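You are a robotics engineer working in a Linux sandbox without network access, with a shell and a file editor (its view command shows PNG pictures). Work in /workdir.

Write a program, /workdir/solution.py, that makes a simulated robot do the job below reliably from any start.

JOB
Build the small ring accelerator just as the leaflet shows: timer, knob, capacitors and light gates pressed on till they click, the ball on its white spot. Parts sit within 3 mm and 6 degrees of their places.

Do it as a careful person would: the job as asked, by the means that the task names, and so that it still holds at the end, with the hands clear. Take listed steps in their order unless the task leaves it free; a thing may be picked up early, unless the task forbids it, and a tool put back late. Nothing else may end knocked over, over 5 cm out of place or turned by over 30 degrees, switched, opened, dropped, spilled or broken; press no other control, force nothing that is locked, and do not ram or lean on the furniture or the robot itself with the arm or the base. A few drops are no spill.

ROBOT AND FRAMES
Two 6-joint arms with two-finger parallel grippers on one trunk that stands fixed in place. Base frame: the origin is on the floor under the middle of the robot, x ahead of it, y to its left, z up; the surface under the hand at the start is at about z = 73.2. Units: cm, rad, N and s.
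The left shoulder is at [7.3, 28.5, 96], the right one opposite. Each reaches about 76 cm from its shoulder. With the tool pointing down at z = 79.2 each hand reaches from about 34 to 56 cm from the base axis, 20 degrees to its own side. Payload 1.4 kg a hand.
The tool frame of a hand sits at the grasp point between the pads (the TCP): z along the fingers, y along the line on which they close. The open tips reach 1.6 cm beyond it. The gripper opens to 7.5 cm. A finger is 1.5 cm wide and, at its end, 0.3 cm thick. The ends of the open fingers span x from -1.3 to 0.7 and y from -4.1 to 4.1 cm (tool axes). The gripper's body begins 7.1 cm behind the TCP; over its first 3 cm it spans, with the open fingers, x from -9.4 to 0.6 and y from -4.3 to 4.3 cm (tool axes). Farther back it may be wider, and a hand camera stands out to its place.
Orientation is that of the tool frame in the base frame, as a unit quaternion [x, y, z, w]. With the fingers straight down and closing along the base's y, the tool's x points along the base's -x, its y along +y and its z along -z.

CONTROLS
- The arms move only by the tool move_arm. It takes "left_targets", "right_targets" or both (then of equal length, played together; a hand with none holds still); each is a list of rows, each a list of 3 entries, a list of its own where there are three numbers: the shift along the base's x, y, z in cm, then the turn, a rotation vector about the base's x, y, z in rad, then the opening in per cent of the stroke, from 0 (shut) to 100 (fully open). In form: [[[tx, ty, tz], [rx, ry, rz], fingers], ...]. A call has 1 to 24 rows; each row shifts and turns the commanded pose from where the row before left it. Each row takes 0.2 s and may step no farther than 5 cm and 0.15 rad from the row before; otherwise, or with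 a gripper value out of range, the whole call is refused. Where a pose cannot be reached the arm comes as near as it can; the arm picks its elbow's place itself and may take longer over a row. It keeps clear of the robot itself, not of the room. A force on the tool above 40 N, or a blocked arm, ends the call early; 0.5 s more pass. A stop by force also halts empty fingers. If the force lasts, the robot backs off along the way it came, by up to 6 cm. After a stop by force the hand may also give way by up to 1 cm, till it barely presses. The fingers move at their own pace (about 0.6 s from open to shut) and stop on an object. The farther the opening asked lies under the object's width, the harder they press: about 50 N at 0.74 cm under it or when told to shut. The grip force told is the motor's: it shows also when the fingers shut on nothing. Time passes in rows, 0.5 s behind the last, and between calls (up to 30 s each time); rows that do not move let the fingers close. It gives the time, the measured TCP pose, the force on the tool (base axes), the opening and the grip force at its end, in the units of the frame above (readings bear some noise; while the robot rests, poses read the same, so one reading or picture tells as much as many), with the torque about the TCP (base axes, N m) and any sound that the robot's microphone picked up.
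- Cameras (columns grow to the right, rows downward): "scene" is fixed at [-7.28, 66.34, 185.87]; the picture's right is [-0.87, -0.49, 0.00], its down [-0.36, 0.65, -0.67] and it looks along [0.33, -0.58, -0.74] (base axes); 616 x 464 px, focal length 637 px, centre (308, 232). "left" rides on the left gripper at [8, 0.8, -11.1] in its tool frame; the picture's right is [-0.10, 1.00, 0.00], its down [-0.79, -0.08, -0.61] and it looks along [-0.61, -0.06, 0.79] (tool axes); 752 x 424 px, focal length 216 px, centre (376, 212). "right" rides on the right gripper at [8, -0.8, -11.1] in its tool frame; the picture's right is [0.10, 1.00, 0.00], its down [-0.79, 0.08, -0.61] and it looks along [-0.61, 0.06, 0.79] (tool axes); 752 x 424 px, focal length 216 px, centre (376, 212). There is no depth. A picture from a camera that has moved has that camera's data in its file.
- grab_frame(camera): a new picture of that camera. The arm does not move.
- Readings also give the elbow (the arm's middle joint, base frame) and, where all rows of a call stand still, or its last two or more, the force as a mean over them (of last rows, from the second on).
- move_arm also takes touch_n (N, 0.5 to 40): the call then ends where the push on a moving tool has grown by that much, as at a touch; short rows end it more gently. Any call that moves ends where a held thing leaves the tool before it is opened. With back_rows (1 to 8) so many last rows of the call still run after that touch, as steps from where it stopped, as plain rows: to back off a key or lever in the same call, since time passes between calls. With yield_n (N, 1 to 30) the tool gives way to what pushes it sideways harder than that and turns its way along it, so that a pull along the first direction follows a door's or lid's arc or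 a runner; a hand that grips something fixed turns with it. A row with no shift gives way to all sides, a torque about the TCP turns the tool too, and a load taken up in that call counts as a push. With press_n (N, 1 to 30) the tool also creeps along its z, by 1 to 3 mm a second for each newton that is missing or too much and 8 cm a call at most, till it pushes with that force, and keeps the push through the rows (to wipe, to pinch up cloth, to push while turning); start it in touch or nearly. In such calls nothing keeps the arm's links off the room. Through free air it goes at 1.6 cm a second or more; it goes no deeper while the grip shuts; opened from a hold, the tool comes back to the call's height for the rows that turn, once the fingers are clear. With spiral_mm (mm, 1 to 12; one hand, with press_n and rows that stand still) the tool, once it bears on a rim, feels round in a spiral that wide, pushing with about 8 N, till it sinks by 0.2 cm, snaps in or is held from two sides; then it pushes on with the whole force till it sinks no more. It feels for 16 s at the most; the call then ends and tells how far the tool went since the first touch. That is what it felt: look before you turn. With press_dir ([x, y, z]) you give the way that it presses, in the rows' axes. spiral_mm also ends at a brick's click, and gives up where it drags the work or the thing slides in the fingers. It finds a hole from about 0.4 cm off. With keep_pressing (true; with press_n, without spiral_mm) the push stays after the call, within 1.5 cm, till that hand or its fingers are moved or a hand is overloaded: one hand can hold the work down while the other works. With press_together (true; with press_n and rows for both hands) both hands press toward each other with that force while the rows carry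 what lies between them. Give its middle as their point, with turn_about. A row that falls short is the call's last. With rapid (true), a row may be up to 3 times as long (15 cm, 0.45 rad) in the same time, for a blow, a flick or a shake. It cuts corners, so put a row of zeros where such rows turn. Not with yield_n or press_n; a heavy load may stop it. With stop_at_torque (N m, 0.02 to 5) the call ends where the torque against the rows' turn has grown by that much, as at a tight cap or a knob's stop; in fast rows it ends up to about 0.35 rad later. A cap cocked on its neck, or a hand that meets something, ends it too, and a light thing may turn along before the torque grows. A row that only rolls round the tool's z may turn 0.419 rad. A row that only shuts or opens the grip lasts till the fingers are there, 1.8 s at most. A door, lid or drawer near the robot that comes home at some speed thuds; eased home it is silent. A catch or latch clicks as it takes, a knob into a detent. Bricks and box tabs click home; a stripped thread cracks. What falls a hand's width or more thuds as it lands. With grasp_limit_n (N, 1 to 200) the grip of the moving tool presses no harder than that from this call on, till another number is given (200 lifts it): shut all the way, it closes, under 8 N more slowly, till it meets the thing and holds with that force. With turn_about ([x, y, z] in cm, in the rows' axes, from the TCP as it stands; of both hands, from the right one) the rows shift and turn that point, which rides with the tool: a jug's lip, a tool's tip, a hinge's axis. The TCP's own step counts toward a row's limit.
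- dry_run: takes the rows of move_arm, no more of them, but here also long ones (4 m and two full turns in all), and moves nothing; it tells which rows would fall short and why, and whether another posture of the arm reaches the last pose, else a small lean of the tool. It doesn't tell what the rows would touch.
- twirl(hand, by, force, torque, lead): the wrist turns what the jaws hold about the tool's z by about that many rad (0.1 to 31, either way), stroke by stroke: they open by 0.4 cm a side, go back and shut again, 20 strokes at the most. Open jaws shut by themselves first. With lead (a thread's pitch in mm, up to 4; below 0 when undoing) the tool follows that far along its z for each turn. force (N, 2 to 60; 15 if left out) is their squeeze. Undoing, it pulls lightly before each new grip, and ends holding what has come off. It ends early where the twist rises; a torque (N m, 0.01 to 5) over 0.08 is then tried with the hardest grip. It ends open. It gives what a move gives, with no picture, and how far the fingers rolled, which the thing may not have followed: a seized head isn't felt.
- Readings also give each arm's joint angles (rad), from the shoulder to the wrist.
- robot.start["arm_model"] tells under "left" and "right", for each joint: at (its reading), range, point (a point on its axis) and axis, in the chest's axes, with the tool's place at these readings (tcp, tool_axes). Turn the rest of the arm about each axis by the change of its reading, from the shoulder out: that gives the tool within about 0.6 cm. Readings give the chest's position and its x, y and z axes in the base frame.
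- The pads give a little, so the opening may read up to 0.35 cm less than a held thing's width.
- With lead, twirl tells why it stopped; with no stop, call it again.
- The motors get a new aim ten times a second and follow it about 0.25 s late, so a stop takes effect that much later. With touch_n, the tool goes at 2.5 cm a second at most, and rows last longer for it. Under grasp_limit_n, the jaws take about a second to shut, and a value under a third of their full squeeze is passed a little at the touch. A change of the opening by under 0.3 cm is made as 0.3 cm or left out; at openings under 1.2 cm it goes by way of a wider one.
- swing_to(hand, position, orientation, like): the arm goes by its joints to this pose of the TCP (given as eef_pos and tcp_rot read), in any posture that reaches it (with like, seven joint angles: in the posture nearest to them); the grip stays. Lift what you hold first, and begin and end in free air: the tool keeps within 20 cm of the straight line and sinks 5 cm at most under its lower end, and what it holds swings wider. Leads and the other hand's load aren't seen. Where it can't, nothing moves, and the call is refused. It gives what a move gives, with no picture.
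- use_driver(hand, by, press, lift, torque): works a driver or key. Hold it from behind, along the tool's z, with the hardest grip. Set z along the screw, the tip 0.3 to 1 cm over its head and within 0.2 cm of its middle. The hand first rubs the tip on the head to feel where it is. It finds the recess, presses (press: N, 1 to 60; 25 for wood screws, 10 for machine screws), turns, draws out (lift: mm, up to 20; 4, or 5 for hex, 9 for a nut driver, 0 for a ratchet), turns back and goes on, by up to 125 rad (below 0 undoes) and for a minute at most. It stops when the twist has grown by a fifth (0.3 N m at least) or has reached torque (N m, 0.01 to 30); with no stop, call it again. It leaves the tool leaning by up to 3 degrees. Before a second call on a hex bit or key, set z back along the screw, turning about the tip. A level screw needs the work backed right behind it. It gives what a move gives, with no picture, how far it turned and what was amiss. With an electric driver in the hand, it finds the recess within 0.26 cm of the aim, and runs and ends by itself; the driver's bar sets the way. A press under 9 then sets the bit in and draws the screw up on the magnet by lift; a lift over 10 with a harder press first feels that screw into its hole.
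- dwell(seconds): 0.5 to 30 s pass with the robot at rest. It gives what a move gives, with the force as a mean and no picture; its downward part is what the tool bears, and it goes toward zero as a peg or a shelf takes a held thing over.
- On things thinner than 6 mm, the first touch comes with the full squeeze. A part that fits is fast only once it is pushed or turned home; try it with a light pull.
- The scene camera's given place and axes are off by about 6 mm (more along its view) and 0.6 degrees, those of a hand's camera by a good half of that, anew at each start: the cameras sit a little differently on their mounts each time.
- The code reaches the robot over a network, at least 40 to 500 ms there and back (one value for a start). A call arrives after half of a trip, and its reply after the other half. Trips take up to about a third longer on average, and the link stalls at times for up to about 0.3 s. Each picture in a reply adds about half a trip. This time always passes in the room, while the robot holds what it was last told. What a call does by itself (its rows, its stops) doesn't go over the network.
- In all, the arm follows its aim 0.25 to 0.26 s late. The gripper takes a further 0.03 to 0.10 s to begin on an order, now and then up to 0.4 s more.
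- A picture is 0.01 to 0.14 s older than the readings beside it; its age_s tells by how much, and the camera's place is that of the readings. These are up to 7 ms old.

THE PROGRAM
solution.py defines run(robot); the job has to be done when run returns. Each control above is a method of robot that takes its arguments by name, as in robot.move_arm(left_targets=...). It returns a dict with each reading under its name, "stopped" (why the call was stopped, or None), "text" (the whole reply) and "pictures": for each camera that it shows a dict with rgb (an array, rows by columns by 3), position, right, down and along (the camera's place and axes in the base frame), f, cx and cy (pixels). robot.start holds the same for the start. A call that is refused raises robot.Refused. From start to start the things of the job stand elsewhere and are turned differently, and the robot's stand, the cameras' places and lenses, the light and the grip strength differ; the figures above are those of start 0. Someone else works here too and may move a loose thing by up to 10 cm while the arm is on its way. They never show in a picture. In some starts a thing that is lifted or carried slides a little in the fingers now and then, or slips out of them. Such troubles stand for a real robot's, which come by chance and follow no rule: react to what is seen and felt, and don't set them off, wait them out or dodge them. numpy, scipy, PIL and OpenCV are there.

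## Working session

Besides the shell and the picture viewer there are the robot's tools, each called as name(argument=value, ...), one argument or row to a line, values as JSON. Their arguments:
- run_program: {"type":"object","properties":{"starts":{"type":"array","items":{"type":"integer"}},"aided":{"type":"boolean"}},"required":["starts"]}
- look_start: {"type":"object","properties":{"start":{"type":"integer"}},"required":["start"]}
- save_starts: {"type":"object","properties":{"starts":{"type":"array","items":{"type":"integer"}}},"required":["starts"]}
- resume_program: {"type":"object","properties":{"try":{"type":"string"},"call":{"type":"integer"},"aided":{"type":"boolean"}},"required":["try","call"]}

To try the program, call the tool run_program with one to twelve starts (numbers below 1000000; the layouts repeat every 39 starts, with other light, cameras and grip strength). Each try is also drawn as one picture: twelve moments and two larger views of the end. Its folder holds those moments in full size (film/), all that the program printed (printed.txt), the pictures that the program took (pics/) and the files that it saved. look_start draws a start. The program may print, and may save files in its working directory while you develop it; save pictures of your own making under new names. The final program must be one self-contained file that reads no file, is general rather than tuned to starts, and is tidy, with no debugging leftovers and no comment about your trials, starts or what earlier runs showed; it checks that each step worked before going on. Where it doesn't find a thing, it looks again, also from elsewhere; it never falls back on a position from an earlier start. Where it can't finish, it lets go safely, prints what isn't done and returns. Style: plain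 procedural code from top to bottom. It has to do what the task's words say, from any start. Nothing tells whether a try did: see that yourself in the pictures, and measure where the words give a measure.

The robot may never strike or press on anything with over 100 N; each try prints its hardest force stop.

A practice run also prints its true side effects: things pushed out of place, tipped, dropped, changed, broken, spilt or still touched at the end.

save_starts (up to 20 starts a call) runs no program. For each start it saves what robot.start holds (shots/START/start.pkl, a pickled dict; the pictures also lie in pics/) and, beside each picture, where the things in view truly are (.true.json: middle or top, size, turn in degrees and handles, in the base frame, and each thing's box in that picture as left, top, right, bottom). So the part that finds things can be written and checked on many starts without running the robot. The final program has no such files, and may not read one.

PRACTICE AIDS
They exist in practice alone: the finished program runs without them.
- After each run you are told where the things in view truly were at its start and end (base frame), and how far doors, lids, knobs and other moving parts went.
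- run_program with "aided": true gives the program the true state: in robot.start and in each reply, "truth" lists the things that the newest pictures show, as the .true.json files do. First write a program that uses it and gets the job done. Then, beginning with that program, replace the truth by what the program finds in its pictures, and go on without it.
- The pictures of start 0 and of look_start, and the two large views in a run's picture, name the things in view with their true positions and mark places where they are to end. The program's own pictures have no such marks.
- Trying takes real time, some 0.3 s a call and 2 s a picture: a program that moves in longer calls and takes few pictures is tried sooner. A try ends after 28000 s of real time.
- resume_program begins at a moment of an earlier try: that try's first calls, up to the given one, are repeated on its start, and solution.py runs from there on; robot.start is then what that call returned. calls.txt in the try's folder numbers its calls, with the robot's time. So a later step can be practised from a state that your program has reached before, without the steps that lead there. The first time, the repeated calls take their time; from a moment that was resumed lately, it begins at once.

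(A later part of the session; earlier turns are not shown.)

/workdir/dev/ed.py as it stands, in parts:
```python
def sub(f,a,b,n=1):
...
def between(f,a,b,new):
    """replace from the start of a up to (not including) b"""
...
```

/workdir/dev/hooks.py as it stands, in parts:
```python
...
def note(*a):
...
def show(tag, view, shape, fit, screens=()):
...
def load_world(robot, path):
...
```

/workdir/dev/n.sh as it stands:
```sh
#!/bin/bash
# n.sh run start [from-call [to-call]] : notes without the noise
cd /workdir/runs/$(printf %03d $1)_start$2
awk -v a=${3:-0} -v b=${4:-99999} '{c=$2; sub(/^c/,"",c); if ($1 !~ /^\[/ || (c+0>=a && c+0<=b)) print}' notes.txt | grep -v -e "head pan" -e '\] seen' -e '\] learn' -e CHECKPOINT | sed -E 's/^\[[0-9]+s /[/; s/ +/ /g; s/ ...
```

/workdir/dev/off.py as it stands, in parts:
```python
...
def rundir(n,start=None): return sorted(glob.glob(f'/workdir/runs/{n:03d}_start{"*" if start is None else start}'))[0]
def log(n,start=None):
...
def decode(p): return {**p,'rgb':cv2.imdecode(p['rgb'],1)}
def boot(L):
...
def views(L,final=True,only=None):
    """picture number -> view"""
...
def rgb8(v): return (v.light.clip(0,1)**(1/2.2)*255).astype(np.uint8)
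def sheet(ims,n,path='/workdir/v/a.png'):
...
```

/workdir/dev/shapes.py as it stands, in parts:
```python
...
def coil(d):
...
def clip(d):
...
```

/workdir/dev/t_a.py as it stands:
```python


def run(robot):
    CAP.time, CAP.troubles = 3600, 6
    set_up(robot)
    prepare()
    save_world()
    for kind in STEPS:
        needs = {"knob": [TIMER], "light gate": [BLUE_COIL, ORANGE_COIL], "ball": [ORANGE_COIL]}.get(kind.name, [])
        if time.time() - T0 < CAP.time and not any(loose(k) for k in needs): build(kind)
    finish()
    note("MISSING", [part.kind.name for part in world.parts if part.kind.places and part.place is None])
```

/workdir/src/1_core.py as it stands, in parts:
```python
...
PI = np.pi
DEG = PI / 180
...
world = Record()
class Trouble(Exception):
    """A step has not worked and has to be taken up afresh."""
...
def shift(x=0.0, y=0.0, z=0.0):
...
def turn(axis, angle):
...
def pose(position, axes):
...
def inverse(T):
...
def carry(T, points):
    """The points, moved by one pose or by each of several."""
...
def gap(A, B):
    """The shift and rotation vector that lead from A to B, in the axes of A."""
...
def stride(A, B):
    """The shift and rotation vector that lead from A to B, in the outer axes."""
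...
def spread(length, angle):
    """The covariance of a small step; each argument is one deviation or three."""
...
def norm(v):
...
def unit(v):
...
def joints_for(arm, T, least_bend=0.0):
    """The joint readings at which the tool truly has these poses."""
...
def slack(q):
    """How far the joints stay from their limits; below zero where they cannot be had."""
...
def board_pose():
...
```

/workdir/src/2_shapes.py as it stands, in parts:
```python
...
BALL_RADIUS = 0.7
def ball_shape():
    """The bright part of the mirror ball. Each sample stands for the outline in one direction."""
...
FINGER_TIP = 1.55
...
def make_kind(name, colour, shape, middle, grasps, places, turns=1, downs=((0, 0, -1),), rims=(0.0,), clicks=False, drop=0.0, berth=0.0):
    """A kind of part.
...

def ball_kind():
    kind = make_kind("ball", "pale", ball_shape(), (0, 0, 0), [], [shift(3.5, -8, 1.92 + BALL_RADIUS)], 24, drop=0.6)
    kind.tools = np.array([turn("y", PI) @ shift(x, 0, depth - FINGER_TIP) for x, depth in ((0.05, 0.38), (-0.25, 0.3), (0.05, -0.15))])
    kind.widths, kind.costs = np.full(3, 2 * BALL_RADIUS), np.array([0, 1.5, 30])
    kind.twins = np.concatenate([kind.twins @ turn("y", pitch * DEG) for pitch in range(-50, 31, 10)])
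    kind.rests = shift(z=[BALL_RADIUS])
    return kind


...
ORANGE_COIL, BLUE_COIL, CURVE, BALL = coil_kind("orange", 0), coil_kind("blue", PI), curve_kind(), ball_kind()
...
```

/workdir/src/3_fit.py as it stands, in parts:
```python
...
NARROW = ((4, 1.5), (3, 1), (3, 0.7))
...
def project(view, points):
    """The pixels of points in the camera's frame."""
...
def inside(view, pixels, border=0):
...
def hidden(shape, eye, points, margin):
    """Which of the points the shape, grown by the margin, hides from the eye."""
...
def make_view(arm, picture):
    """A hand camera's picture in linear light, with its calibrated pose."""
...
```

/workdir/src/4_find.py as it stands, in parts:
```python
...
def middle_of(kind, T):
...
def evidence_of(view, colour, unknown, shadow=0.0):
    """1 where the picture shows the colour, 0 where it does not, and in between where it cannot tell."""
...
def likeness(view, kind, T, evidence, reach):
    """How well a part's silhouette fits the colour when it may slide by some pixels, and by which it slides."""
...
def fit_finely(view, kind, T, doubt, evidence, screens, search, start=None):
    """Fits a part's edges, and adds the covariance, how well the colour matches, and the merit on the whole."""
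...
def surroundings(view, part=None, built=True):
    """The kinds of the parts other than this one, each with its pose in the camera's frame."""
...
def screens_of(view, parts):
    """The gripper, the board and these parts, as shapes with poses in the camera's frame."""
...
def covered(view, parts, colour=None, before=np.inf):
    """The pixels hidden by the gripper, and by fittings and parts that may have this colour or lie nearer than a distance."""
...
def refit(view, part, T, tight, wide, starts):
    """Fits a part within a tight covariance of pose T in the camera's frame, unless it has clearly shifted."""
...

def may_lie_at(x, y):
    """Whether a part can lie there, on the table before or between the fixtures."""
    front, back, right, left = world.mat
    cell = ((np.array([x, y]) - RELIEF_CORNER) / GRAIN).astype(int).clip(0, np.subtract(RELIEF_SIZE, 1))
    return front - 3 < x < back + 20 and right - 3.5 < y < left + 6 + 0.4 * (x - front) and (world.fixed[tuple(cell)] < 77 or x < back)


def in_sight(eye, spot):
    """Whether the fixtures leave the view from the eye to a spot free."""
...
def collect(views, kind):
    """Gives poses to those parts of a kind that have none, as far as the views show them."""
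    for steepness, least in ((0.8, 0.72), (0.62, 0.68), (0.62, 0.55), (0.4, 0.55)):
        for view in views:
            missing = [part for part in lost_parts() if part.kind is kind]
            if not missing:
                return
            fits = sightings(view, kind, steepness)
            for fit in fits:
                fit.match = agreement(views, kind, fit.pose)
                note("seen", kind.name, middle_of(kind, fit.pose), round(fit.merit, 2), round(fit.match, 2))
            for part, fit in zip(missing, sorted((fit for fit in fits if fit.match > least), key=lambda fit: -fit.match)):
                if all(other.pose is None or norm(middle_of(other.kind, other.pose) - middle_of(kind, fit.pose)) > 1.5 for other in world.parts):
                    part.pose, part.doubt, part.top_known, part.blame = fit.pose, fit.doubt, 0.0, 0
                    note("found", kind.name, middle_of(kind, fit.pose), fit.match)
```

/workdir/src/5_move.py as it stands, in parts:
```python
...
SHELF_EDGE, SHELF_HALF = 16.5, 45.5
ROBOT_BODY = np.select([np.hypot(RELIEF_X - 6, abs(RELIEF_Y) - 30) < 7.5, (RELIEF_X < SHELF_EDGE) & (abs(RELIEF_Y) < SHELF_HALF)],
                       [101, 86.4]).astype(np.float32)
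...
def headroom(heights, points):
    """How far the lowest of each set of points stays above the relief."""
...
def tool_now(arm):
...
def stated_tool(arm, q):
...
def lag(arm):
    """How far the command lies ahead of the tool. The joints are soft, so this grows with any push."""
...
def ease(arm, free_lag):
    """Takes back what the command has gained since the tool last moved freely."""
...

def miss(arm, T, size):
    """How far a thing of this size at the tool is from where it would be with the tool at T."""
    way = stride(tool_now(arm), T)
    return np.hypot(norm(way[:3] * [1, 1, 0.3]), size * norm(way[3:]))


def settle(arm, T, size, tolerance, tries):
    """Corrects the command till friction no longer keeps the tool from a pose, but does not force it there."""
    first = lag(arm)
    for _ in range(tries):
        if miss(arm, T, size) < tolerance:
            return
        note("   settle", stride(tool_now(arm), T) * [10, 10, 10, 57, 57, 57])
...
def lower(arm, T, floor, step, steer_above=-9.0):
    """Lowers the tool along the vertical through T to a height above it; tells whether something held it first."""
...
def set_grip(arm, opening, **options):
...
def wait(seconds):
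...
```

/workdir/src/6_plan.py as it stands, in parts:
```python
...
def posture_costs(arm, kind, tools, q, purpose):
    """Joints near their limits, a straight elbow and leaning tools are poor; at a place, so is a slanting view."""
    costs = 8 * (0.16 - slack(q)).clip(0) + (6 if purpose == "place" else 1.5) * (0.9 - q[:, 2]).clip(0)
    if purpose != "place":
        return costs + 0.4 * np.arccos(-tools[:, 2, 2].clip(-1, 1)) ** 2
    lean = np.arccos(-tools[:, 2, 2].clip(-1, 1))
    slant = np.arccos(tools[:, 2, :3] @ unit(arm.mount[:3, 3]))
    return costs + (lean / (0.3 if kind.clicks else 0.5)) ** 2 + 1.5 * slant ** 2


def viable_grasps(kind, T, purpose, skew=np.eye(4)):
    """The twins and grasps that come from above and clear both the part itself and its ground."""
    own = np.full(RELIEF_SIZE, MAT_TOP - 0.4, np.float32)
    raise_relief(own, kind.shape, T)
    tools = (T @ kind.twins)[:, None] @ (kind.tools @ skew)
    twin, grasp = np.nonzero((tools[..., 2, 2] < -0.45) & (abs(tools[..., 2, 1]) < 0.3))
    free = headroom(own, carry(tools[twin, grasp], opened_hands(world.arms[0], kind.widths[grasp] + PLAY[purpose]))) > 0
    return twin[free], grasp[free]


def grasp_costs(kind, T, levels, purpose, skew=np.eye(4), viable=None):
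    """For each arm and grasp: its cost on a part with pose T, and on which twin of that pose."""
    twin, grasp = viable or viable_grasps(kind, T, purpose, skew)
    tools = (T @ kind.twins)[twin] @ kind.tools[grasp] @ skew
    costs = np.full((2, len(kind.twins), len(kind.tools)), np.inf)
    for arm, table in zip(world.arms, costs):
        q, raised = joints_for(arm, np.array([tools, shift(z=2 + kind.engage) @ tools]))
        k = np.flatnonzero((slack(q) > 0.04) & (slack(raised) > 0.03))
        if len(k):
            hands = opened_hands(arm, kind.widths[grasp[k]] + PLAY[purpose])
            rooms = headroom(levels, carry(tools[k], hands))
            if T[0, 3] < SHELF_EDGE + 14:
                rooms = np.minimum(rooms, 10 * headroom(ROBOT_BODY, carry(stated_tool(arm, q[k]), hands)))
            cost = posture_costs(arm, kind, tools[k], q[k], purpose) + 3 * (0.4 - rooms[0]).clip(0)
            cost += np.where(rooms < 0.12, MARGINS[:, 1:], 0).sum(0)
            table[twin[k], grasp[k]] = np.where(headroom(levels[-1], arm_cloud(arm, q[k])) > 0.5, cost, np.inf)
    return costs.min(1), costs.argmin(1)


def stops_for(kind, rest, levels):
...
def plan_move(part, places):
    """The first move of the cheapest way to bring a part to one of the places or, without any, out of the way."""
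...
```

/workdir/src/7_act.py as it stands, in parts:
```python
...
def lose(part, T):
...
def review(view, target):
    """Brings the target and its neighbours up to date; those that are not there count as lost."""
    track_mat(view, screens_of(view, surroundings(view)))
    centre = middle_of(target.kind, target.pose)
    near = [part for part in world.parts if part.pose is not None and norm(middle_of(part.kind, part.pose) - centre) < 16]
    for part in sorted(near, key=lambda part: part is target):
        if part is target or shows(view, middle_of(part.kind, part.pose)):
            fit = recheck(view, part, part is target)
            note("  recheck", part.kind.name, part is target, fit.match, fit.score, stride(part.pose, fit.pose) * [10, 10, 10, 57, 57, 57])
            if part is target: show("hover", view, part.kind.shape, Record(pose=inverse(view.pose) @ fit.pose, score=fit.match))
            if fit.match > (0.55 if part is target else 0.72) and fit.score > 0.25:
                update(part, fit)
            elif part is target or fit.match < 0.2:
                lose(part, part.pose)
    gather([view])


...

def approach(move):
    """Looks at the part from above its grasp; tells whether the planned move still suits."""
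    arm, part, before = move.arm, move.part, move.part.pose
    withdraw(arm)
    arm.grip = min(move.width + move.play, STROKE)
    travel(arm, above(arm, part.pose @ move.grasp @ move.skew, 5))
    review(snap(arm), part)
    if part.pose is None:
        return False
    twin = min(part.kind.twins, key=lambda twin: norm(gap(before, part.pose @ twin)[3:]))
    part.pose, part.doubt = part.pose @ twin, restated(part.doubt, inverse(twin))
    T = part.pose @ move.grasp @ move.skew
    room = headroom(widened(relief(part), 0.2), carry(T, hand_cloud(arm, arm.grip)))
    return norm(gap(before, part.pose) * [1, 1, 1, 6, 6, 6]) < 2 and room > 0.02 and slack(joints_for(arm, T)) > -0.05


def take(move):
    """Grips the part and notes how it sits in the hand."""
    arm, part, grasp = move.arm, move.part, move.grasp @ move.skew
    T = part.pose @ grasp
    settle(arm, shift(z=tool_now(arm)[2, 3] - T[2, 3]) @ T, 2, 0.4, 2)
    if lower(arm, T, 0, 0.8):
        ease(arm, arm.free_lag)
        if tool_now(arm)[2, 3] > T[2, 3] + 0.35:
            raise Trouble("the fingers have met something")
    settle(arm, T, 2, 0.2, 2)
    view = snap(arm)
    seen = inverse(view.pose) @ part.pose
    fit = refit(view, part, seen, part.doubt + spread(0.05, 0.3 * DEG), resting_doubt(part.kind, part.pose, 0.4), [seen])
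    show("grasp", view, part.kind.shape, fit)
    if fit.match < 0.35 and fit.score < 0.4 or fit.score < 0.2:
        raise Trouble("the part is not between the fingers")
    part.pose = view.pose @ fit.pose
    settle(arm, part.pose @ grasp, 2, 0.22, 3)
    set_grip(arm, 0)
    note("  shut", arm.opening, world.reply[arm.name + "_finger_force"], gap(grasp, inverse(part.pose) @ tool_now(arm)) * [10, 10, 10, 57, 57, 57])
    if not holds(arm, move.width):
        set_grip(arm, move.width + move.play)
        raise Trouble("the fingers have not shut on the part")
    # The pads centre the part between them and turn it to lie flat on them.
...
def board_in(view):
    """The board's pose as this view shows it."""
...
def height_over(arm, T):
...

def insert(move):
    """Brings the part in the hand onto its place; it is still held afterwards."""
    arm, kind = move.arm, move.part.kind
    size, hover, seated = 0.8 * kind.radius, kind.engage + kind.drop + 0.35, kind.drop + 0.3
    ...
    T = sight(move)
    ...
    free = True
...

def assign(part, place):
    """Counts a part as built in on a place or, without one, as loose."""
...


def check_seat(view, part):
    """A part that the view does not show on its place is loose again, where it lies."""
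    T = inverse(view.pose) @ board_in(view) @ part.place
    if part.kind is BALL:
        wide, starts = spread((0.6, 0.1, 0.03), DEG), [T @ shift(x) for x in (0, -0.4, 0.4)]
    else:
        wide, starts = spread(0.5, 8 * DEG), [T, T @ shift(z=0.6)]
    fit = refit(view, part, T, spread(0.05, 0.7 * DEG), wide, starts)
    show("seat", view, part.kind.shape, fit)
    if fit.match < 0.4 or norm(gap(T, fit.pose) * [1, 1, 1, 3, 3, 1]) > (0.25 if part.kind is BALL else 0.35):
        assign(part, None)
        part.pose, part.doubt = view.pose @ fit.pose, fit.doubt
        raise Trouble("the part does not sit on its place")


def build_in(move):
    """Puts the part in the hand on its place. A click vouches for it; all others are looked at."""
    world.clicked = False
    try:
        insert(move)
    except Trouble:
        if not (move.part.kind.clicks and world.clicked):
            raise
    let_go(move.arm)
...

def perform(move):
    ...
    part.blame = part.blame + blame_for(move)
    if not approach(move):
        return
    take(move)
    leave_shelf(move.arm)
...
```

View /workdir/v/a.png

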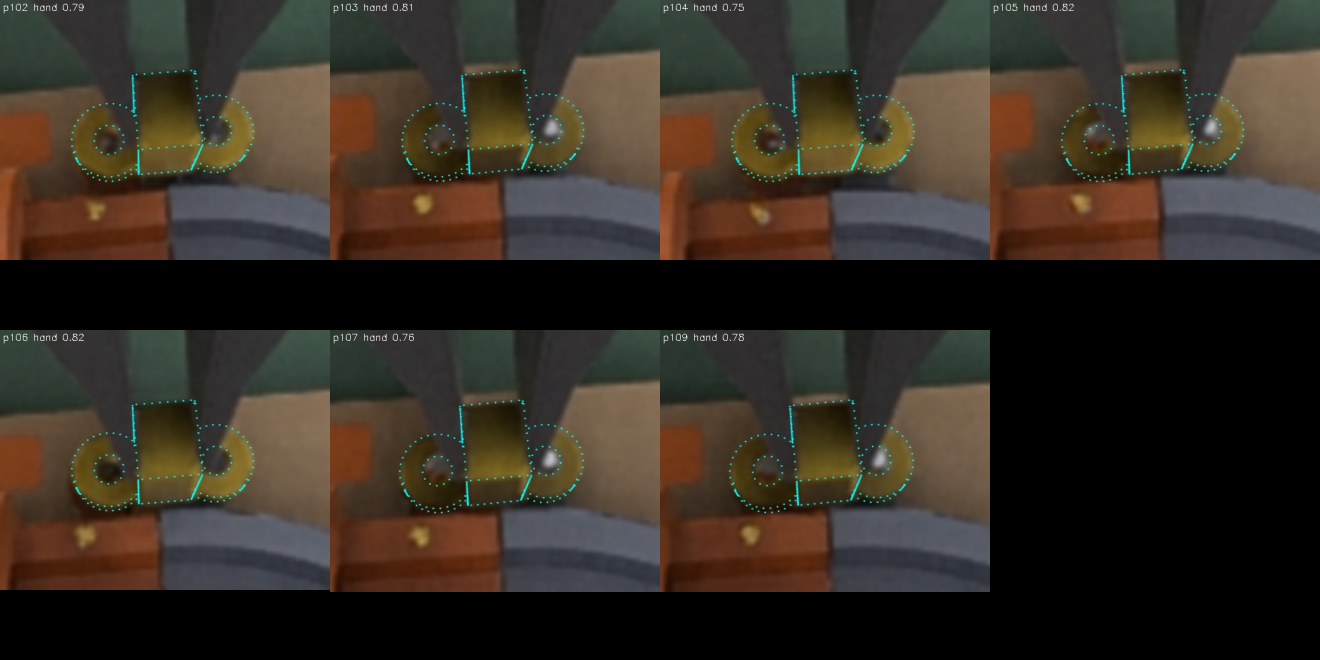

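```bash
cd /workdir; cat > dev/q.py <<'E'
import re,glob,collections,numpy as np
Z=[]
for f in glob.glob('/workdir/runs/016_start*/notes.txt'):
    for l in open(f):
        m=re.search(r'shut .*\[(.*)\]',l)
        if m: Z.append([float(x) for x in m.group(1).split()])
Z=np.array(Z); print(len(Z), np.percentile(Z[:,:3],[0,5,25,50,75,95,100],axis=0).round(1).T)
E
python dev/q.py; dev/n.sh 16 54 582 760 | grep -v -e rise -e lower -e settle -e circled| cut -c1-130 | head -50; dev/n.sh 16 12 573 616 | grep -v -e rise -e lower -e settle -e circled| cut -c1-130 
```

```text
175 [[-2.7 -1.3 -0.4  0.4  0.9  1.7  2.5]
 [-3.6 -1.7 -0.7 -0.1  0.6  1.5  2.6]
 [-4.5 -1.9 -0.9 -0.2  0.7  2.5  4. ]]
[c582 p103] refit 0.8 0.8 [-0.1 -0.2 -0.0 0.0 -0.2 0.2 ] free -0.1 [-0.2 -0.1 0.9 0.2 -1.0 1.2 ]
[c582 p103] MOVE lock clip left [56.2 3.5 74.3] 1.2 1.0 to [47.5 -2.9 74.7] True 2.9 [0.0 -0.5 -0.8]
[c585 p104] recheck lock clip True 0.7 0.8 [0.3 -0.9 0.1 0.2 0.2 -0.8]
[c589 p105] refit 0.7 0.8 [1.2 0.7 -0.2 -0. -0.0 0.2] free -0.1 [1.4 0.8 -0.2 0.2 -0.1 0.5]
[c590 p105] shut 1.1 57.3 [0.9 0.1 -0.7 0.3 0.1 0.4]
[c592 p106] refit 0.6 0.8 [0.1 -0.2 -0.2 -0.1 -0.0 0.3] free -0.1 [0.2 -0.3 -0.6 -0.1 -0.0 0.3]
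[c595 p107] refit 0.6 0.8 [0.0 -0.3 -0.2 0.0 -0.0 0.6] free -0.1 [0.1 -0.4 -0.7 0.0 -0.1 0.8]
[c608 p107] held at [0.1 1.2 -2.4 0.7 0.0 0.1] False
[c610 p108] refit 0.5 0.8 [0.1 -0.2 0.0 0.3 -0.3 0.2] free -0.1 [0.2 -0.4 -0.1 0.0 -0.6 0.6]
[c610 p108] stuck [-0.1 0.1 -4.0 0.2 0.1 0.4]
[c617 p109] refit 0.6 0.8 [0.0 -0.4 -0.0 0.1 -0.3 0.3] free -0.1 [0.0 -0.4 -0.3 0.1 -0.3 0.3 ]
[c624 p109] held at [0.7 1. -2.2 0.4 -0.1 0.4] False
[c626 p110] refit 0.5 0.8 [0.1 -0.2 0.0 0.4 -0.5 0.3] free -0.1 [0.2 -0.3 0.2 0.5 -0.6 0.3 ]
[c626 p110] stuck [-0.2 -0. -3.6 0.3 0.1 0.3]
[c633 p111] refit 0.6 0.8 [0.1 -0.4 -0.1 0.1 -0.5 0.2] free -0.1 [0.2 -0.4 -0.1 0.2 -0.5 0.2]
[c640 p111] held at [-0.0 0.8 -3.4 0.8 -0.5 0.1] False
[c645 p111] felt [-0.2 0.6 -4.2 -0.0 0.3 0.4] False [3. -0.4 1.1]
[c647 p112] refit 0.5 0.8 [0.3 -0.1 0.0 0.5 -0.6 0.1 ] free -0.1 [0.4 -0.3 -0.2 0.3 -0.9 0.5]
[c647 p112] stuck [-0.3 0.5 -3.7 -0.4 0.0 0.6]
[c654 p113] refit 0.6 0.8 [0.2 -0.3 -0.0 0.1 -0.6 0.2] free -0.1 [0.4 -0.3 -0.5 0.2 -0.8 0.6]
[c662 p113] held at [0.0 0.5 -2.7 0.9 -0.0 0.2] False
[c668 p114] refit 0.6 0.8 [0.1 -0.3 0.0 0.5 -0.0 0.0] free -0.1 [0.5 -0.0 0.8 1.3 -0.9 0.3]
[c668 p114] MOVE lock clip left [42.9 19.8 74.3] 1.2 1.0 to [36.8 -13.5 74.7] True 3.3 [-0.0 -0.3 -0.9]
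[c670 p115] recheck lock clip False 0.8 0.8 [-1.4 2.1 0.2 -0.4 0.2 0.2]
[c670 p115] recheck lock clip False 0.8 0.8 [-8.1 2.2 0.9 0.0 3.0 0.2]
[c670 p115] recheck lock clip True 0.9 0.8 [-0.8 2.0 0.3 -1.3 0.4 -0.0]
[c674 p116] refit 0.8 0.7 [-0.5 0.2 -0.1 0.3 -0.1 0.1] free -0.1 [-0.6 0.3 -0.1 0.5 -0.3 0.0]
[c675 p116] shut 1.1 56.4 [-0.8 1.0 -0.7 -0.3 0.3 0.2]
[c677 p117] refit 0.8 0.8 [0.4 0.4 1.0 0.5 -0.2 0.3] free -0.1 [0.4 0.5 1.0 0.6 -0.6 -0.1]
[c681 p118] refit 0.8 0.8 [0.5 0.5 1.4 0.6 -0.4 -0.0] free -0.1 [0.5 0.5 1.4 0.7 -0.6 -0.3]
[c694 p118] held at [0.3 0.9 -11.3 -0.0 0.0 -0.1 ] False
[c696 p118] felt [1.9 -0.0 -2.8 -0.2 -0.0 0.1] False [-2.1 1.4 -0.6]
[c698 p119] refit 0.7 0.7 [0.5 0.6 1.5 0.5 -0.6 -0.4] free -0.1 [0.6 0.9 1.3 0.9 -1.3 -1.2]
[c698 p119] stuck [1.5 -0.3 -2.4 -0.0 -0.2 0.4]
[c705 p120] refit 0.8 0.8 [0.5 0.8 1.5 0.7 -0.7 -0.4] free -0.1 [0.5 1.0 1.4 0.8 -1.0 -0.6]
[c712 p120] held at [-0.0 0.9 -13. 0.1 -0.0 0.0] False
[c715 p120] felt [1.3 0.0 -2.2 -0.1 0.0 0.0] False [-1.1 1.1 0.6]
[c721 p121] refit 0.8 0.8 [-0.0 0.1 0.1 0.3 0.1 -0.0] free -0.1 [-0.0 0.1 0.5 1.2 0.2 -0.1]
[c721 p121] MOVE lock clip right [36.1 18.8 74.4] 1.2 1.0 to [47.6 -34.1 74.7] True 3.8 [0.3 0.3 -0.8]
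[c725 p122] recheck lock clip False 0.8 0.8 [3.1 -4.1 -1.3 -0.0 -2.4 0.4]
[c725 p122] recheck lock clip True 0.8 0.8 [1.7 -2.5 -0.3 0.7 -0.7 -0.0]
[c731 p123] refit 0.7 0.7 [1.2 0.4 1.6 -0.5 -0.0 0.0] free -0.1 [1.4 -2.1 0.1 -0.6 -0.1 -0.0]
[c732 p123] shut 1.1 56.9 [0.9 -1.7 2.9 0.1 0.2 0.1]
[c734 p124] refit 0.7 0.8 [0.0 0.1 0.1 0.9 0.2 0.0] free -0.1 [0.0 0.0 0.0 1.4 0.2 -0.0]
[c738 p124] held at [-0.6 -2.3 -22.0 -0.2 0.0 -0.1] False
[c740 p125] refit 0.7 0.8 [-0.0 0.1 0.1 0.7 0.2 -0.2] free -0.1 [-0.0 0.1 0.1 1.1 0.2 -0.1]
[c740 p125] stuck [-1.2 -1.0 -22.9 -0.4 0.1 0.4]
[c744 p126] refit 0.7 0.8 [0. 0.1 0.1 1.0 0.2 -0.4] free -0.1 [0.0 0.1 0.0 1.4 0.6 -1.1 ]
[c750 p126] held at [-1.2 0.6 -13.2 -0.0 0.5 0.1] False
[c754 p126] felt [1.7 1.0 -1.3 -0.1 -0.1 0.0] False [-0.5 0.8 0.4]
[c573 p104] refit 0.8 0.7 [-0.2 -0.1 0.1 0.2 0. -0.0] free -0.1 [-0.3 0. 0.6 0.3 0.2 -0.0]
[c573 p104] MOVE lock clip right [33.3 -12.8 74.3] 1.2 1.0 to [42.8 -40.9 74.7] True 1.0 [-0.0 -0.1 -0.9]
[c575 p105] recheck lock clip True 0.8 0.8 [-0.2 0.8 -0.0 0.3 -0.3 -1.0]
[c579 p106] refit 0.7 0.7 [0.4 -0.6 0.4 -0.2 0.1 -0.0] free -0.1 [0.6 -0.9 -0.0 -0.3 0.0 -0.1]
[c580 p106] shut 1.1 55.1 [0.6 0.1 0.7 -0.3 0.6 0.0]
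[c582 p107] refit 0.6 0.7 [0.0 -0.4 0.7 -0.5 0.0 0.6] free -0.1 [0. -0.4 0.9 -0.6 0.1 0.9 ]
[c585 p108] refit 0.6 0.8 [0. -0.4 0.6 -0.5 0.0 0.9 ] free -0.1 [-0. -0.4 0.7 -0.5 0.0 0.9]
[c593 p108] held at [-0.1 0.4 -2.0 0.4 0.3 -0.2 ] False
[c595 p109] refit 0.6 0.7 [0.1 -0.3 0.6 -0.5 -0.1 0.3] free -0.1 [0.1 -0.4 0.8 -0.6 -0.1 0.2]
[c595 p109] stuck [0.3 0.1 -2.6 0.8 0.1 0.2]
[c601 p110] refit 0.6 0.8 [-0.0 -0.4 0.5 -0.5 0.0 0.6] free -0.1 [-0.0 -0.4 0.6 -0.5 0.1 0.5]
[c610 p110] held at [-0.3 0.4 -1.3 0.4 -0.1 0.0] False
[c616 p111] refit 0.8 0.8 [-0.0 -0.4 -0.1 -0.0 0.0 -0.1 ] free -0.1 [-0.0 -0.9 0.6 -0.6 0.1 -0.3]
[c616 p111] MOVE lock clip right [59.0 -10.4 74.1] 1.4 1.0 to [31.1 -20.4 74.7] True 3.3 [0.3 0.1 -0.9]
```

```bash
cd /workdir; cat > dev/q.py <<'E'
from off import *
L=log(16,12); boot(L); V=views(L,False,{122,138,139})
for k,v in V.items(): print(k,v.pose[:3,3])
sheet([rgb8(V[k])[20:330,150:600] for k in V],3)
E
cd dev; python q.py
```

```text
122 [15.42 10.44 95.83]
138 [16.58 10.44 95.77]
139 [15.11 10.32 90.35]
```

View /workdir/v/a.png

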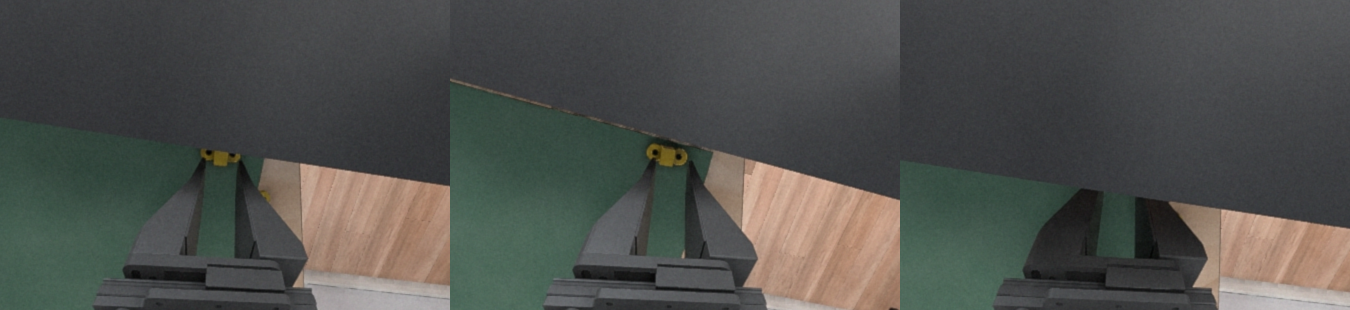

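```bash
cd /workdir/dev; cat > e1.py <<'E'
from ed import *
# line of sight at the shelf
sub('src/6_plan.py','''            if T[0, 3] < SHELF_EDGE + 14:
                rooms = np.minimum(rooms, 10 * headroom(ROBOT_BODY, carry(stated_tool(arm, q[k]), hands)))
            cost = posture_costs(arm, kind, tools[k], q[k], purpose) + 3 * (0.4 - rooms[0]).clip(0)
''','''            cost = posture_costs(arm, kind, tools[k], q[k], purpose)
            if T[0, 3] < SHELF_EDGE + 14:
                rooms = np.minimum(rooms, 10 * headroom(ROBOT_BODY, carry(stated_tool(arm, q[k]), hands)))
                cost += blind_costs(arm, kind, T, tools[k])
            cost += 3 * (0.4 - rooms[0]).clip(0)
''')
sub('src/6_plan.py','''def viable_grasps(''','''def blind_costs(arm, kind, T, tools):
    """The robot's own shelf may hide a part from the hand's camera, at the grasp or above it."""
    eyes, middle = (tools @ arm.mount)[:, :3, 3], middle_of(kind, T)
    return sum(5.0 * ~in_sight(eyes + [-0.5, 0, up], middle - [back, 0, 0]) for up in (0, 5) for back in (0, min(kind.radius, 2)))


def viable_grasps(''')
sub('src/6_plan.py','''    slant = np.arccos(tools[:, 2, :3] @ unit(arm.mount[:3, 3]))
''','''    slant = np.arccos(tools[:, 2, :3] @ unit(arm.mount[:3, 3]))
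    if kind is BALL:
        # The fingers are to close along the track, so that they keep the ball from rolling when it is let go.
        costs = costs + 12 * (tools[:, :3, 1] @ board_pose()[:3, 1]) ** 2
''')
# failures and blame
sub('src/7_act.py','''    """Looks at the part from above its grasp; tells whether the planned move still suits."""''','''    """Looks at the part from above its grasp, and makes sure that the planned move still suits."""''')
sub('src/7_act.py','''    if part.pose is None:
        return False
    twin =''','''    if part.pose is None:
        raise Trouble("the part is not where it was")
    twin =''')
sub('src/7_act.py','''    return norm(gap(before, part.pose) * [1, 1, 1, 6, 6, 6]) < 2 and room > 0.02 and slack(joints_for(arm, T)) > -0.05
''','''    if norm(gap(before, part.pose) * [1, 1, 1, 6, 6, 6]) > 2 or room < 0.02 or slack(joints_for(arm, T)) < -0.05:
        raise Trouble("the grasp does not suit the part as it lies")
''')
sub('src/7_act.py','''    if not approach(move):
        return
''','''    approach(move)
''')
sub('src/4_find.py','''                    part.pose, part.doubt, part.top_known, part.blame = fit.pose, fit.doubt, 0.0, 0
''','''                    part.pose, part.doubt, part.top_known = fit.pose, fit.doubt, 0.0
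                    if part.last is None or norm(middle_of(kind, fit.pose) - part.last) > 2:
                        part.blame = 0
''')
sub('src/7_act.py','''fit.match > (0.55 if part is target else 0.72) and fit.score > 0.25:''','''fit.match > (0.55 if part is target else 0.72) and fit.score > 0.42:''')
# settle
sub('src/5_move.py','''def miss(arm, T, size):
    """How far a thing of this size at the tool is from where it would be with the tool at T."""
    way = stride(tool_now(arm), T)
    return np.hypot(norm(way[:3] * [1, 1, 0.3]), size * norm(way[3:]))


def settle(arm, T, size, tolerance, tries):
    """Corrects the command till friction no longer keeps the tool from a pose, but does not force it there."""
    first = lag(arm)
    for _ in range(tries):
        if miss(arm, T, size) < tolerance:
''','''def settle(arm, T, size, tolerance, tries, height_weight=0.3):
    """Corrects the command till friction no longer keeps a thing of this size from its pose, but does not force it there."""
    first = lag(arm)
    for _ in range(tries):
        way = stride(tool_now(arm), T)
        if norm(way * [1, 1, height_weight, size, size, size]) < tolerance:
''')
sub('src/7_act.py','''    settle(arm, part.pose @ grasp, 2, 0.22, 3)
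''','''    settle(arm, part.pose @ grasp, 2, 0.24, 4, 0.9)
    if part.kind is BALL and tool_now(arm)[2, 3] > part.pose[2, 3] + FINGER_TIP - 0.15:
        # In the track, the tips reach the ball's middle only when they touch the walls.
        lower(arm, part.pose @ grasp, -0.4, 0.3)
        ease(arm, arm.free_lag)
''')
# seated
sub('src/7_act.py','''        ease(arm, arm.free_lag)
        if world.clicked if kind.clicks else height_over(arm, T) < seated:
            if kind.drop:
                settle(arm, shift(z=height_over(arm, T) + 0.15) @ T, size, 0.08, 6)
            return
''','''        sunk = height_over(arm, T) < max(seated, 0.6)
        ease(arm, arm.free_lag)
        if world.clicked if kind.clicks else sunk:
            return T
''')
sub('src/7_act.py','''    """Brings the part in the hand onto its place; it is still held afterwards."""''','''    """Brings the part in the hand onto its place, and gives the tool's goal; the part is still held afterwards."""''')
sub('src/7_act.py','''    try:
        insert(move)
    except''','''    try:
        T = insert(move)
        if move.part.kind is BALL:
            cage_ball(move.arm, T)
    except''')
sub('src/7_act.py','''def assign(''','''def cage_ball(arm, T):
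    """Lets the ball drop into the track and come to rest between the barely opened fingers."""
    settle(arm, shift(z=height_over(arm, T)) @ T, 0.5, 0.07, 6)
    set_grip(arm, arm.width + 0.25)
    wait(1)
    note("  caged", arm.opening, stride(tool_now(arm), T) * [10, 10, 10, 57, 57, 57])


def assign(''')
between('src/7_act.py','def check_seat','def build_in','''def check_seat(view, part):
    """A part that the view does not show on its place is loose again, where it lies."""
    board = board_in(view)
    T = inverse(view.pose) @ board @ part.place
    if part.kind is BALL:
        fit = search_track(view, part, board)
    else:
        fit = refit(view, part, T, spread(0.05, 0.7 * DEG), spread(0.5, 8 * DEG), [T, T @ shift(z=0.6)])
    show("seat", view, part.kind.shape, fit)
    if fit is None:
        lose(part, board @ part.place)
        world.upset.add(part.kind.name)
        assign(part, None)
        raise Trouble("the part is not in sight on its place")
    note("  seat", fit.match, fit.score, gap(T, fit.pose) * [10, 10, 10, 57, 57, 57])
    off = norm(gap(T, fit.pose)[:3]) > 0.2 if part.kind is BALL else norm(gap(T, fit.pose) * [1, 1, 1, 3, 3, 1]) > 0.35
    if fit.match < 0.4 or off:
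        assign(part, None)
        part.pose, part.doubt = view.pose @ fit.pose, fit.doubt
        raise Trouble("the part does not sit on its place")


''')
sub('src/4_find.py','''def may_lie_at(''','''def search_track(view, ball, board):
    """The fit of the ball, in the camera's frame, if it shows anywhere in the track on a board with this pose."""
    others = surroundings(view, ball)
    poses, screens = inverse(view.pose) @ board @ TRACK_LINE, screens_of(view, others)
    tops = carry(poses, [(0, 0, 0.35)])[:, 0]
    free = (tops[:, 2] > 4) & inside(view, project(view, tops), 10)
    for screen, at in screens:
        free &= ~hidden(screen, inverse(at)[:3, 3], carry(inverse(at), tops), 0.05)
    evidence = evidence_of(view, BALL.colour, covered(view, others, BALL.colour, 0))
    best = sorted(poses[free], key=lambda T: -likeness(view, BALL, T, evidence, 1)[0])[:6]
    fits = [fit_finely(view, BALL, T, spread((0.3, 0.06, 0.04), 0.01), evidence, screens, NARROW) for T in best]
    return max((fit for fit in fits if fit.match > 0.45 and fit.score > 0.45), key=lambda fit: fit.merit, default=None)


def may_lie_at(''')
sub('src/2_shapes.py','''def ball_kind():
    kind = make_kind("ball", "pale", ball_shape(), (0, 0, 0), [], [shift(3.5, -8, 1.92 + BALL_RADIUS)], 24, drop=0.6)
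''','''HALF_LAP = np.concatenate([shift(np.arange(-5, 5, 0.2), -8), shift(x=5) @ turn("z", np.arange(0, PI, 0.025)) @ shift(y=-8)])
TRACK_LINE = shift(z=1.92 + BALL_RADIUS) @ np.concatenate([HALF_LAP, turn("z", PI) @ HALF_LAP])


def ball_kind():
    """Its place is tilted, so that the fingers lean away from the coil."""
    kind = make_kind("ball", "pale", ball_shape(), (0, 0, 0), [], [shift(3.5, -8, 1.92 + BALL_RADIUS) @ turn("y", 8 * DEG)], 24, drop=0.6)
''')
E
python e1.py; cd ..; ./mk.sh dev/t_a.py; cat > dev/q.py <<'E'
from off import *
import re,time
for n,s in [(16,k) for k in (5,10,12,17,40,54)]:
    L=log(n,s); pic=0; B=None; d=rundir(n,s)
    c0=int(re.search(r'c(\d+) p\d+\] MOVE ball',open(d+'/notes.txt').read()).group(1)); cnt=0
    cp=[f for f in sorted(glob.glob(d+'/cp/*.pkl')) if int(f[-8:-4])<=c0][-1]
    S.load_world(None,cp); ball=[p for p in world.parts if p.kind is BALL][0]; m=plan_move(ball,BALL.places)
    T=inverse(board_pose())@m.end@m.twin@m.grasp
    print(s,'plan',m.arm.name,round(m.cost,1),m.place is not None,'y',T[:3,1],'z',T[:3,2],'x',T[:3,0])
    for i,e in enumerate(L):
        if e['call']!='grab_frame': continue
        pic+=1; got={t['name']:t for t in e.get('truth') or []}; B=got.get('ring board',B)
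        if i<c0+15 or cnt>7: continue
        cnt+=1
        S.load_world(None,e['world']); c=e['args']['camera']; v=make_view(world.arms[c=='right'],decode(e['pictures'][c]))
        ball=[p for p in world.parts if p.kind is BALL][0]
        try: b=board_in(v)
        except Trouble: print('  no board'); continue
        t=time.time(); f=search_track(v,ball,b)
        p=carry(inverse(shift(*B['centre'][:2])@turn('z',B['yaw']*DEG)),[got['running ball']['centre']])[0] if 'running ball' in got else None
        print('  ',pic,p,None if f is None else ((inverse(b)@v.pose@f.pose)[:3,3],round(f.match,2),round(f.score,2)),round(time.time()-t,2))
E
cd dev; python q.py
```

```text
2565 solution.py
5 plan right 5.7 True y [-0.99  0.    0.14] z [-0.14  0.   -0.99] x [ 0. -1. -0.]
[1s c1194 p179] learn right board 0.63 1505 chi 8.8 [ 46.   -19.93  -1.58]
   179 [ 2.1 -7.9 76.9] None 0.25
[1s c1198 p180] learn right board 0.65 1564 chi 4.8 [ 46.   -19.93  -1.58]
   180 [ 2.1 -7.9 76.9] None 0.25
[2s c1200 p181] learn right board 0.68 1308 chi 10.7 [ 46.   -19.93  -1.58]
   181 [ 2.1 -7.9 76.9] None 0.27
[2s c1202 p182] learn right board 0.67 563 chi 10.0 [ 46.   -19.93  -1.58]
   182 [ 2.1 -7.9 76.9] None 0.22
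[3s c1206 p183] learn right board 0.68 570 chi 13.6 [ 46.   -19.93  -1.58]
   183 [ 2.1 -7.9 76.9] None 0.2
[3s c1208 p184] learn right board 0.65 774 chi 8.0 [ 46.   -19.93  -1.58]
   184 [ 2.1 -7.9 76.9] None 0.23
[4s c1211 p185] learn left board 0.66 1207 chi 8.0 [ 46.   -19.93  -1.58]
   185 None None 0.27
[4s c1214 p186] board search 0.44
  no board
10 plan right 4.1 True y [-0.99  0.    0.14] z [-0.13 -0.34 -0.93] x [ 0.05 -0.94  0.34]
[6s c863 p145] learn right board 0.68 1661 chi 5.4 [ 36.22 -23.86  -1.6 ]
   145 [ 3.68 -7.98 76.9 ] (array([ 3.58, -7.99,  2.62]), 0.63, np.float64(0.87)) 0.24
12 plan right 5.8 True y [-0.99  0.    0.14] z [-0.14  0.   -0.99] x [-0. -1. -0.]
[6s c1038 p194] learn right board 0.68 1533 chi 5.1 [ 37.03 -30.65   0.08]
   194 [ 3.65 -8.07 76.9 ] (array([ 3.61, -8.04,  2.62]), 0.54, np.float64(0.82)) 0.24
17 plan right 5.1 True y [-0.99  0.    0.14] z [-0.14  0.   -0.99] x [-0. -1. -0.]
[7s c839 p218] learn right board 0.73 1639 chi 4.6 [ 37.94 -16.15  -1.6 ]
   218 [ 3.44 -7.94 76.9 ] (array([ 3.54, -7.98,  2.62]), 0.62, np.float64(0.84)) 0.26
40 plan right 5.2 True y [-0.99  0.    0.14] z [-0.14  0.   -0.99] x [-0. -1. -0.]
[8s c959 p160] learn right board 0.64 1596 chi 10.0 [ 32.52 -19.31  -1.65]
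   160 [ 3.57 -8.07 76.9 ] (array([ 3.62, -8.04,  2.61]), 0.64, np.float64(0.76)) 0.26
54 plan right 4.5 True y [-0.96  0.26  0.13] z [-0.18 -0.17 -0.97] x [-0.23 -0.95  0.21]
[9s c1172 p180] learn right board 0.72 1726 chi 4.4 [ 47.58 -18.35  -1.57]
   180 [ 3.54 -8.04 76.9 ] (array([ 3.57, -7.99,  2.62]), 0.56, np.float64(0.82)) 0.23
```

```bash
cd /workdir; cat > dev/q.py <<'E'
from off import *
L=log(16,5); pic=0; ims=[]
S.note=lambda *a:None
for i,e in enumerate(L):
    if e['call']!='grab_frame': continue
    pic+=1
    if pic not in (181,182,183,184): continue
    S.load_world(None,e['world']); c=e['args']['camera']; view=make_view(world.arms[c=='right'],decode(e['pictures'][c]))
    ball=[p for p in world.parts if p.kind is BALL][0]; board=board_in(view)
    others = surroundings(view, ball)
    poses, screens = inverse(view.pose) @ board @ TRACK_LINE, screens_of(view, others)
    tops = carry(poses, [(0, 0, 0.35)])[:, 0]
    free = (tops[:, 2] > 4) & inside(view, project(view, tops), 10)
    for screen, at in screens:
        free &= ~hidden(screen, inverse(at)[:3, 3], carry(inverse(at), tops), 0.05)
    evidence = evidence_of(view, BALL.colour, covered(view, others, BALL.colour, 0))
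    best = sorted(poses[free], key=lambda T: -likeness(view, BALL, T, evidence, 1)[0])[:6]
    fits = [fit_finely(view, BALL, T, spread((0.3, 0.06, 0.04), 0.01), evidence, screens, NARROW) for T in best]
    print(pic,free[33:40],[((inverse(board)@view.pose@f.pose)[:2,3],round(f.match,2),round(float(f.score),2)) for f in fits])
    u,v=project(view,tops[36]).astype(int); im=rgb8(view); 
    ims+=[cv2.resize(a[v-30:v+30,u-30:u+30],None,fx=4,fy=4,interpolation=cv2.INTER_NEAREST) for a in (im,np.dstack([(evidence*255).astype(np.uint8)]*3))]
sheet(ims,4)
E
cd dev; python q.py
```

```text
181 [False False  True  True  True  True  True] [(array([-2.74,  8.  ]), 0.44, 0.28), (array([-2.48,  8.  ]), 0.44, 0.18), (array([-3.,  8.]), 0.42, 0.49), (array([-12.88,  -1.35]), 0.41, 0.47), (array([-3.06,  8.  ]), 0.41, 0.59), (array([-12.95,  -1.03]), 0.42, 0.42)]
182 [False False False False False False False] [(array([-11.82,   4.2 ]), 0.03, 0.29), (array([-11.98,   3.96]), 0.04, 0.28), (array([-11.36,   4.87]), 0.02, 0.32), (array([-12.49,   2.86]), 0.02, 0.42), (array([-12.05,   3.82]), 0.02, 0.31), (array([-12.43,   3.02]), 0.02, 0.37)]Traceback (most recent call last):
  File "/workdir/dev/q.py", line 21, in <module>
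    ims+=[cv2.resize(a[v-30:v+30,u-30:u+30],None,fx=4,fy=4,interpolation=cv2.INTER_NEAREST) for a in (im,np.dstack([(evidence*255).astype(np.uint8)]*3))]
          ~~~~~~~~~~^^^^^^^^^^^^^^^^^^^^^^^^^^^^^^^^^^^^^^^^^^^^^^^^^^^^^^^^^^^^^^^^^^^^^^^
cv2.error: OpenCV(4.12.0) /io/opencv/modules/imgproc/src/resize.cpp:4208: error: (-215:Assertion failed) !ssize.empty() in function 'resize'
```

View /workdir/v/a.png

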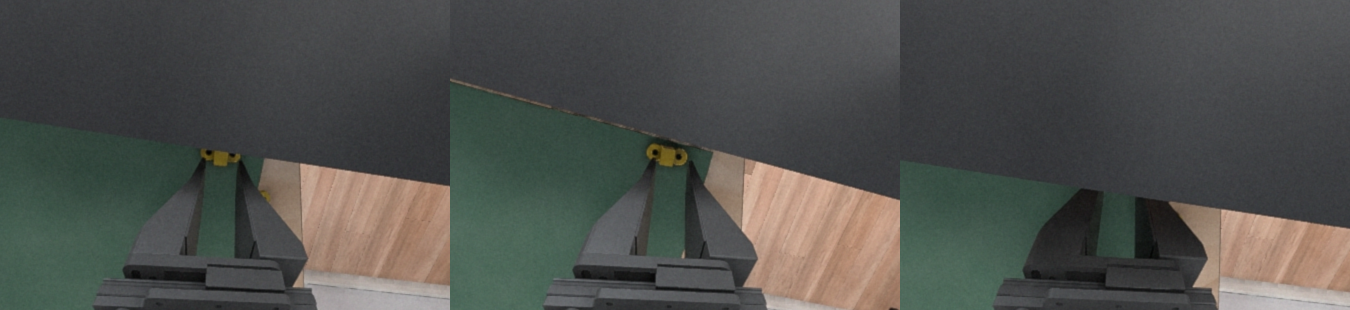

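```bash
cd /workdir/dev; sed -i 's/(181,182,183,184)/(181,)/' q.py; cat >> q.py <<'E'
for k in range(33,45): print(round(TRACK_LINE[k,0,3],1), round(likeness(view,BALL,poses[k],evidence,1)[0],2), round(float(fit_finely(view, BALL, poses[k], spread((0.3, 0.06, 0.04), 0.01), evidence, screens, NARROW).score),2),end=' | ')
ev=evidence_of(view, BALL.colour, covered(view, others, BALL.colour, 0),0.5)
ims.append(cv2.resize(np.dstack([(ev*255).astype(np.uint8)]*3)[v-30:v+30,u-30:u+30],None,fx=4,fy=4,interpolation=cv2.INTER_NEAREST)); sheet(ims,3)
E
python q.py
```

```text
181 [False False  True  True  True  True  True] [(array([-2.74,  8.  ]), 0.44, 0.28), (array([-2.48,  8.  ]), 0.44, 0.18), (array([-3.,  8.]), 0.42, 0.49), (array([-12.88,  -1.35]), 0.41, 0.47), (array([-3.06,  8.  ]), 0.41, 0.59), (array([-12.95,  -1.03]), 0.42, 0.42)]
1.6 0.13 0.55 | 1.8 0.26 0.71 | 2.0 0.37 0.71 | 2.2 0.36 0.73 | 2.4 0.37 0.53 | 2.6 0.35 0.47 | 2.8 0.29 0.48 | 3.0 0.14 0.55 | 3.2 0.03 0.54 | 3.4 0.01 0.36 | 3.6 0.01 0.34 | 3.8 0.01 0.35 | 
```

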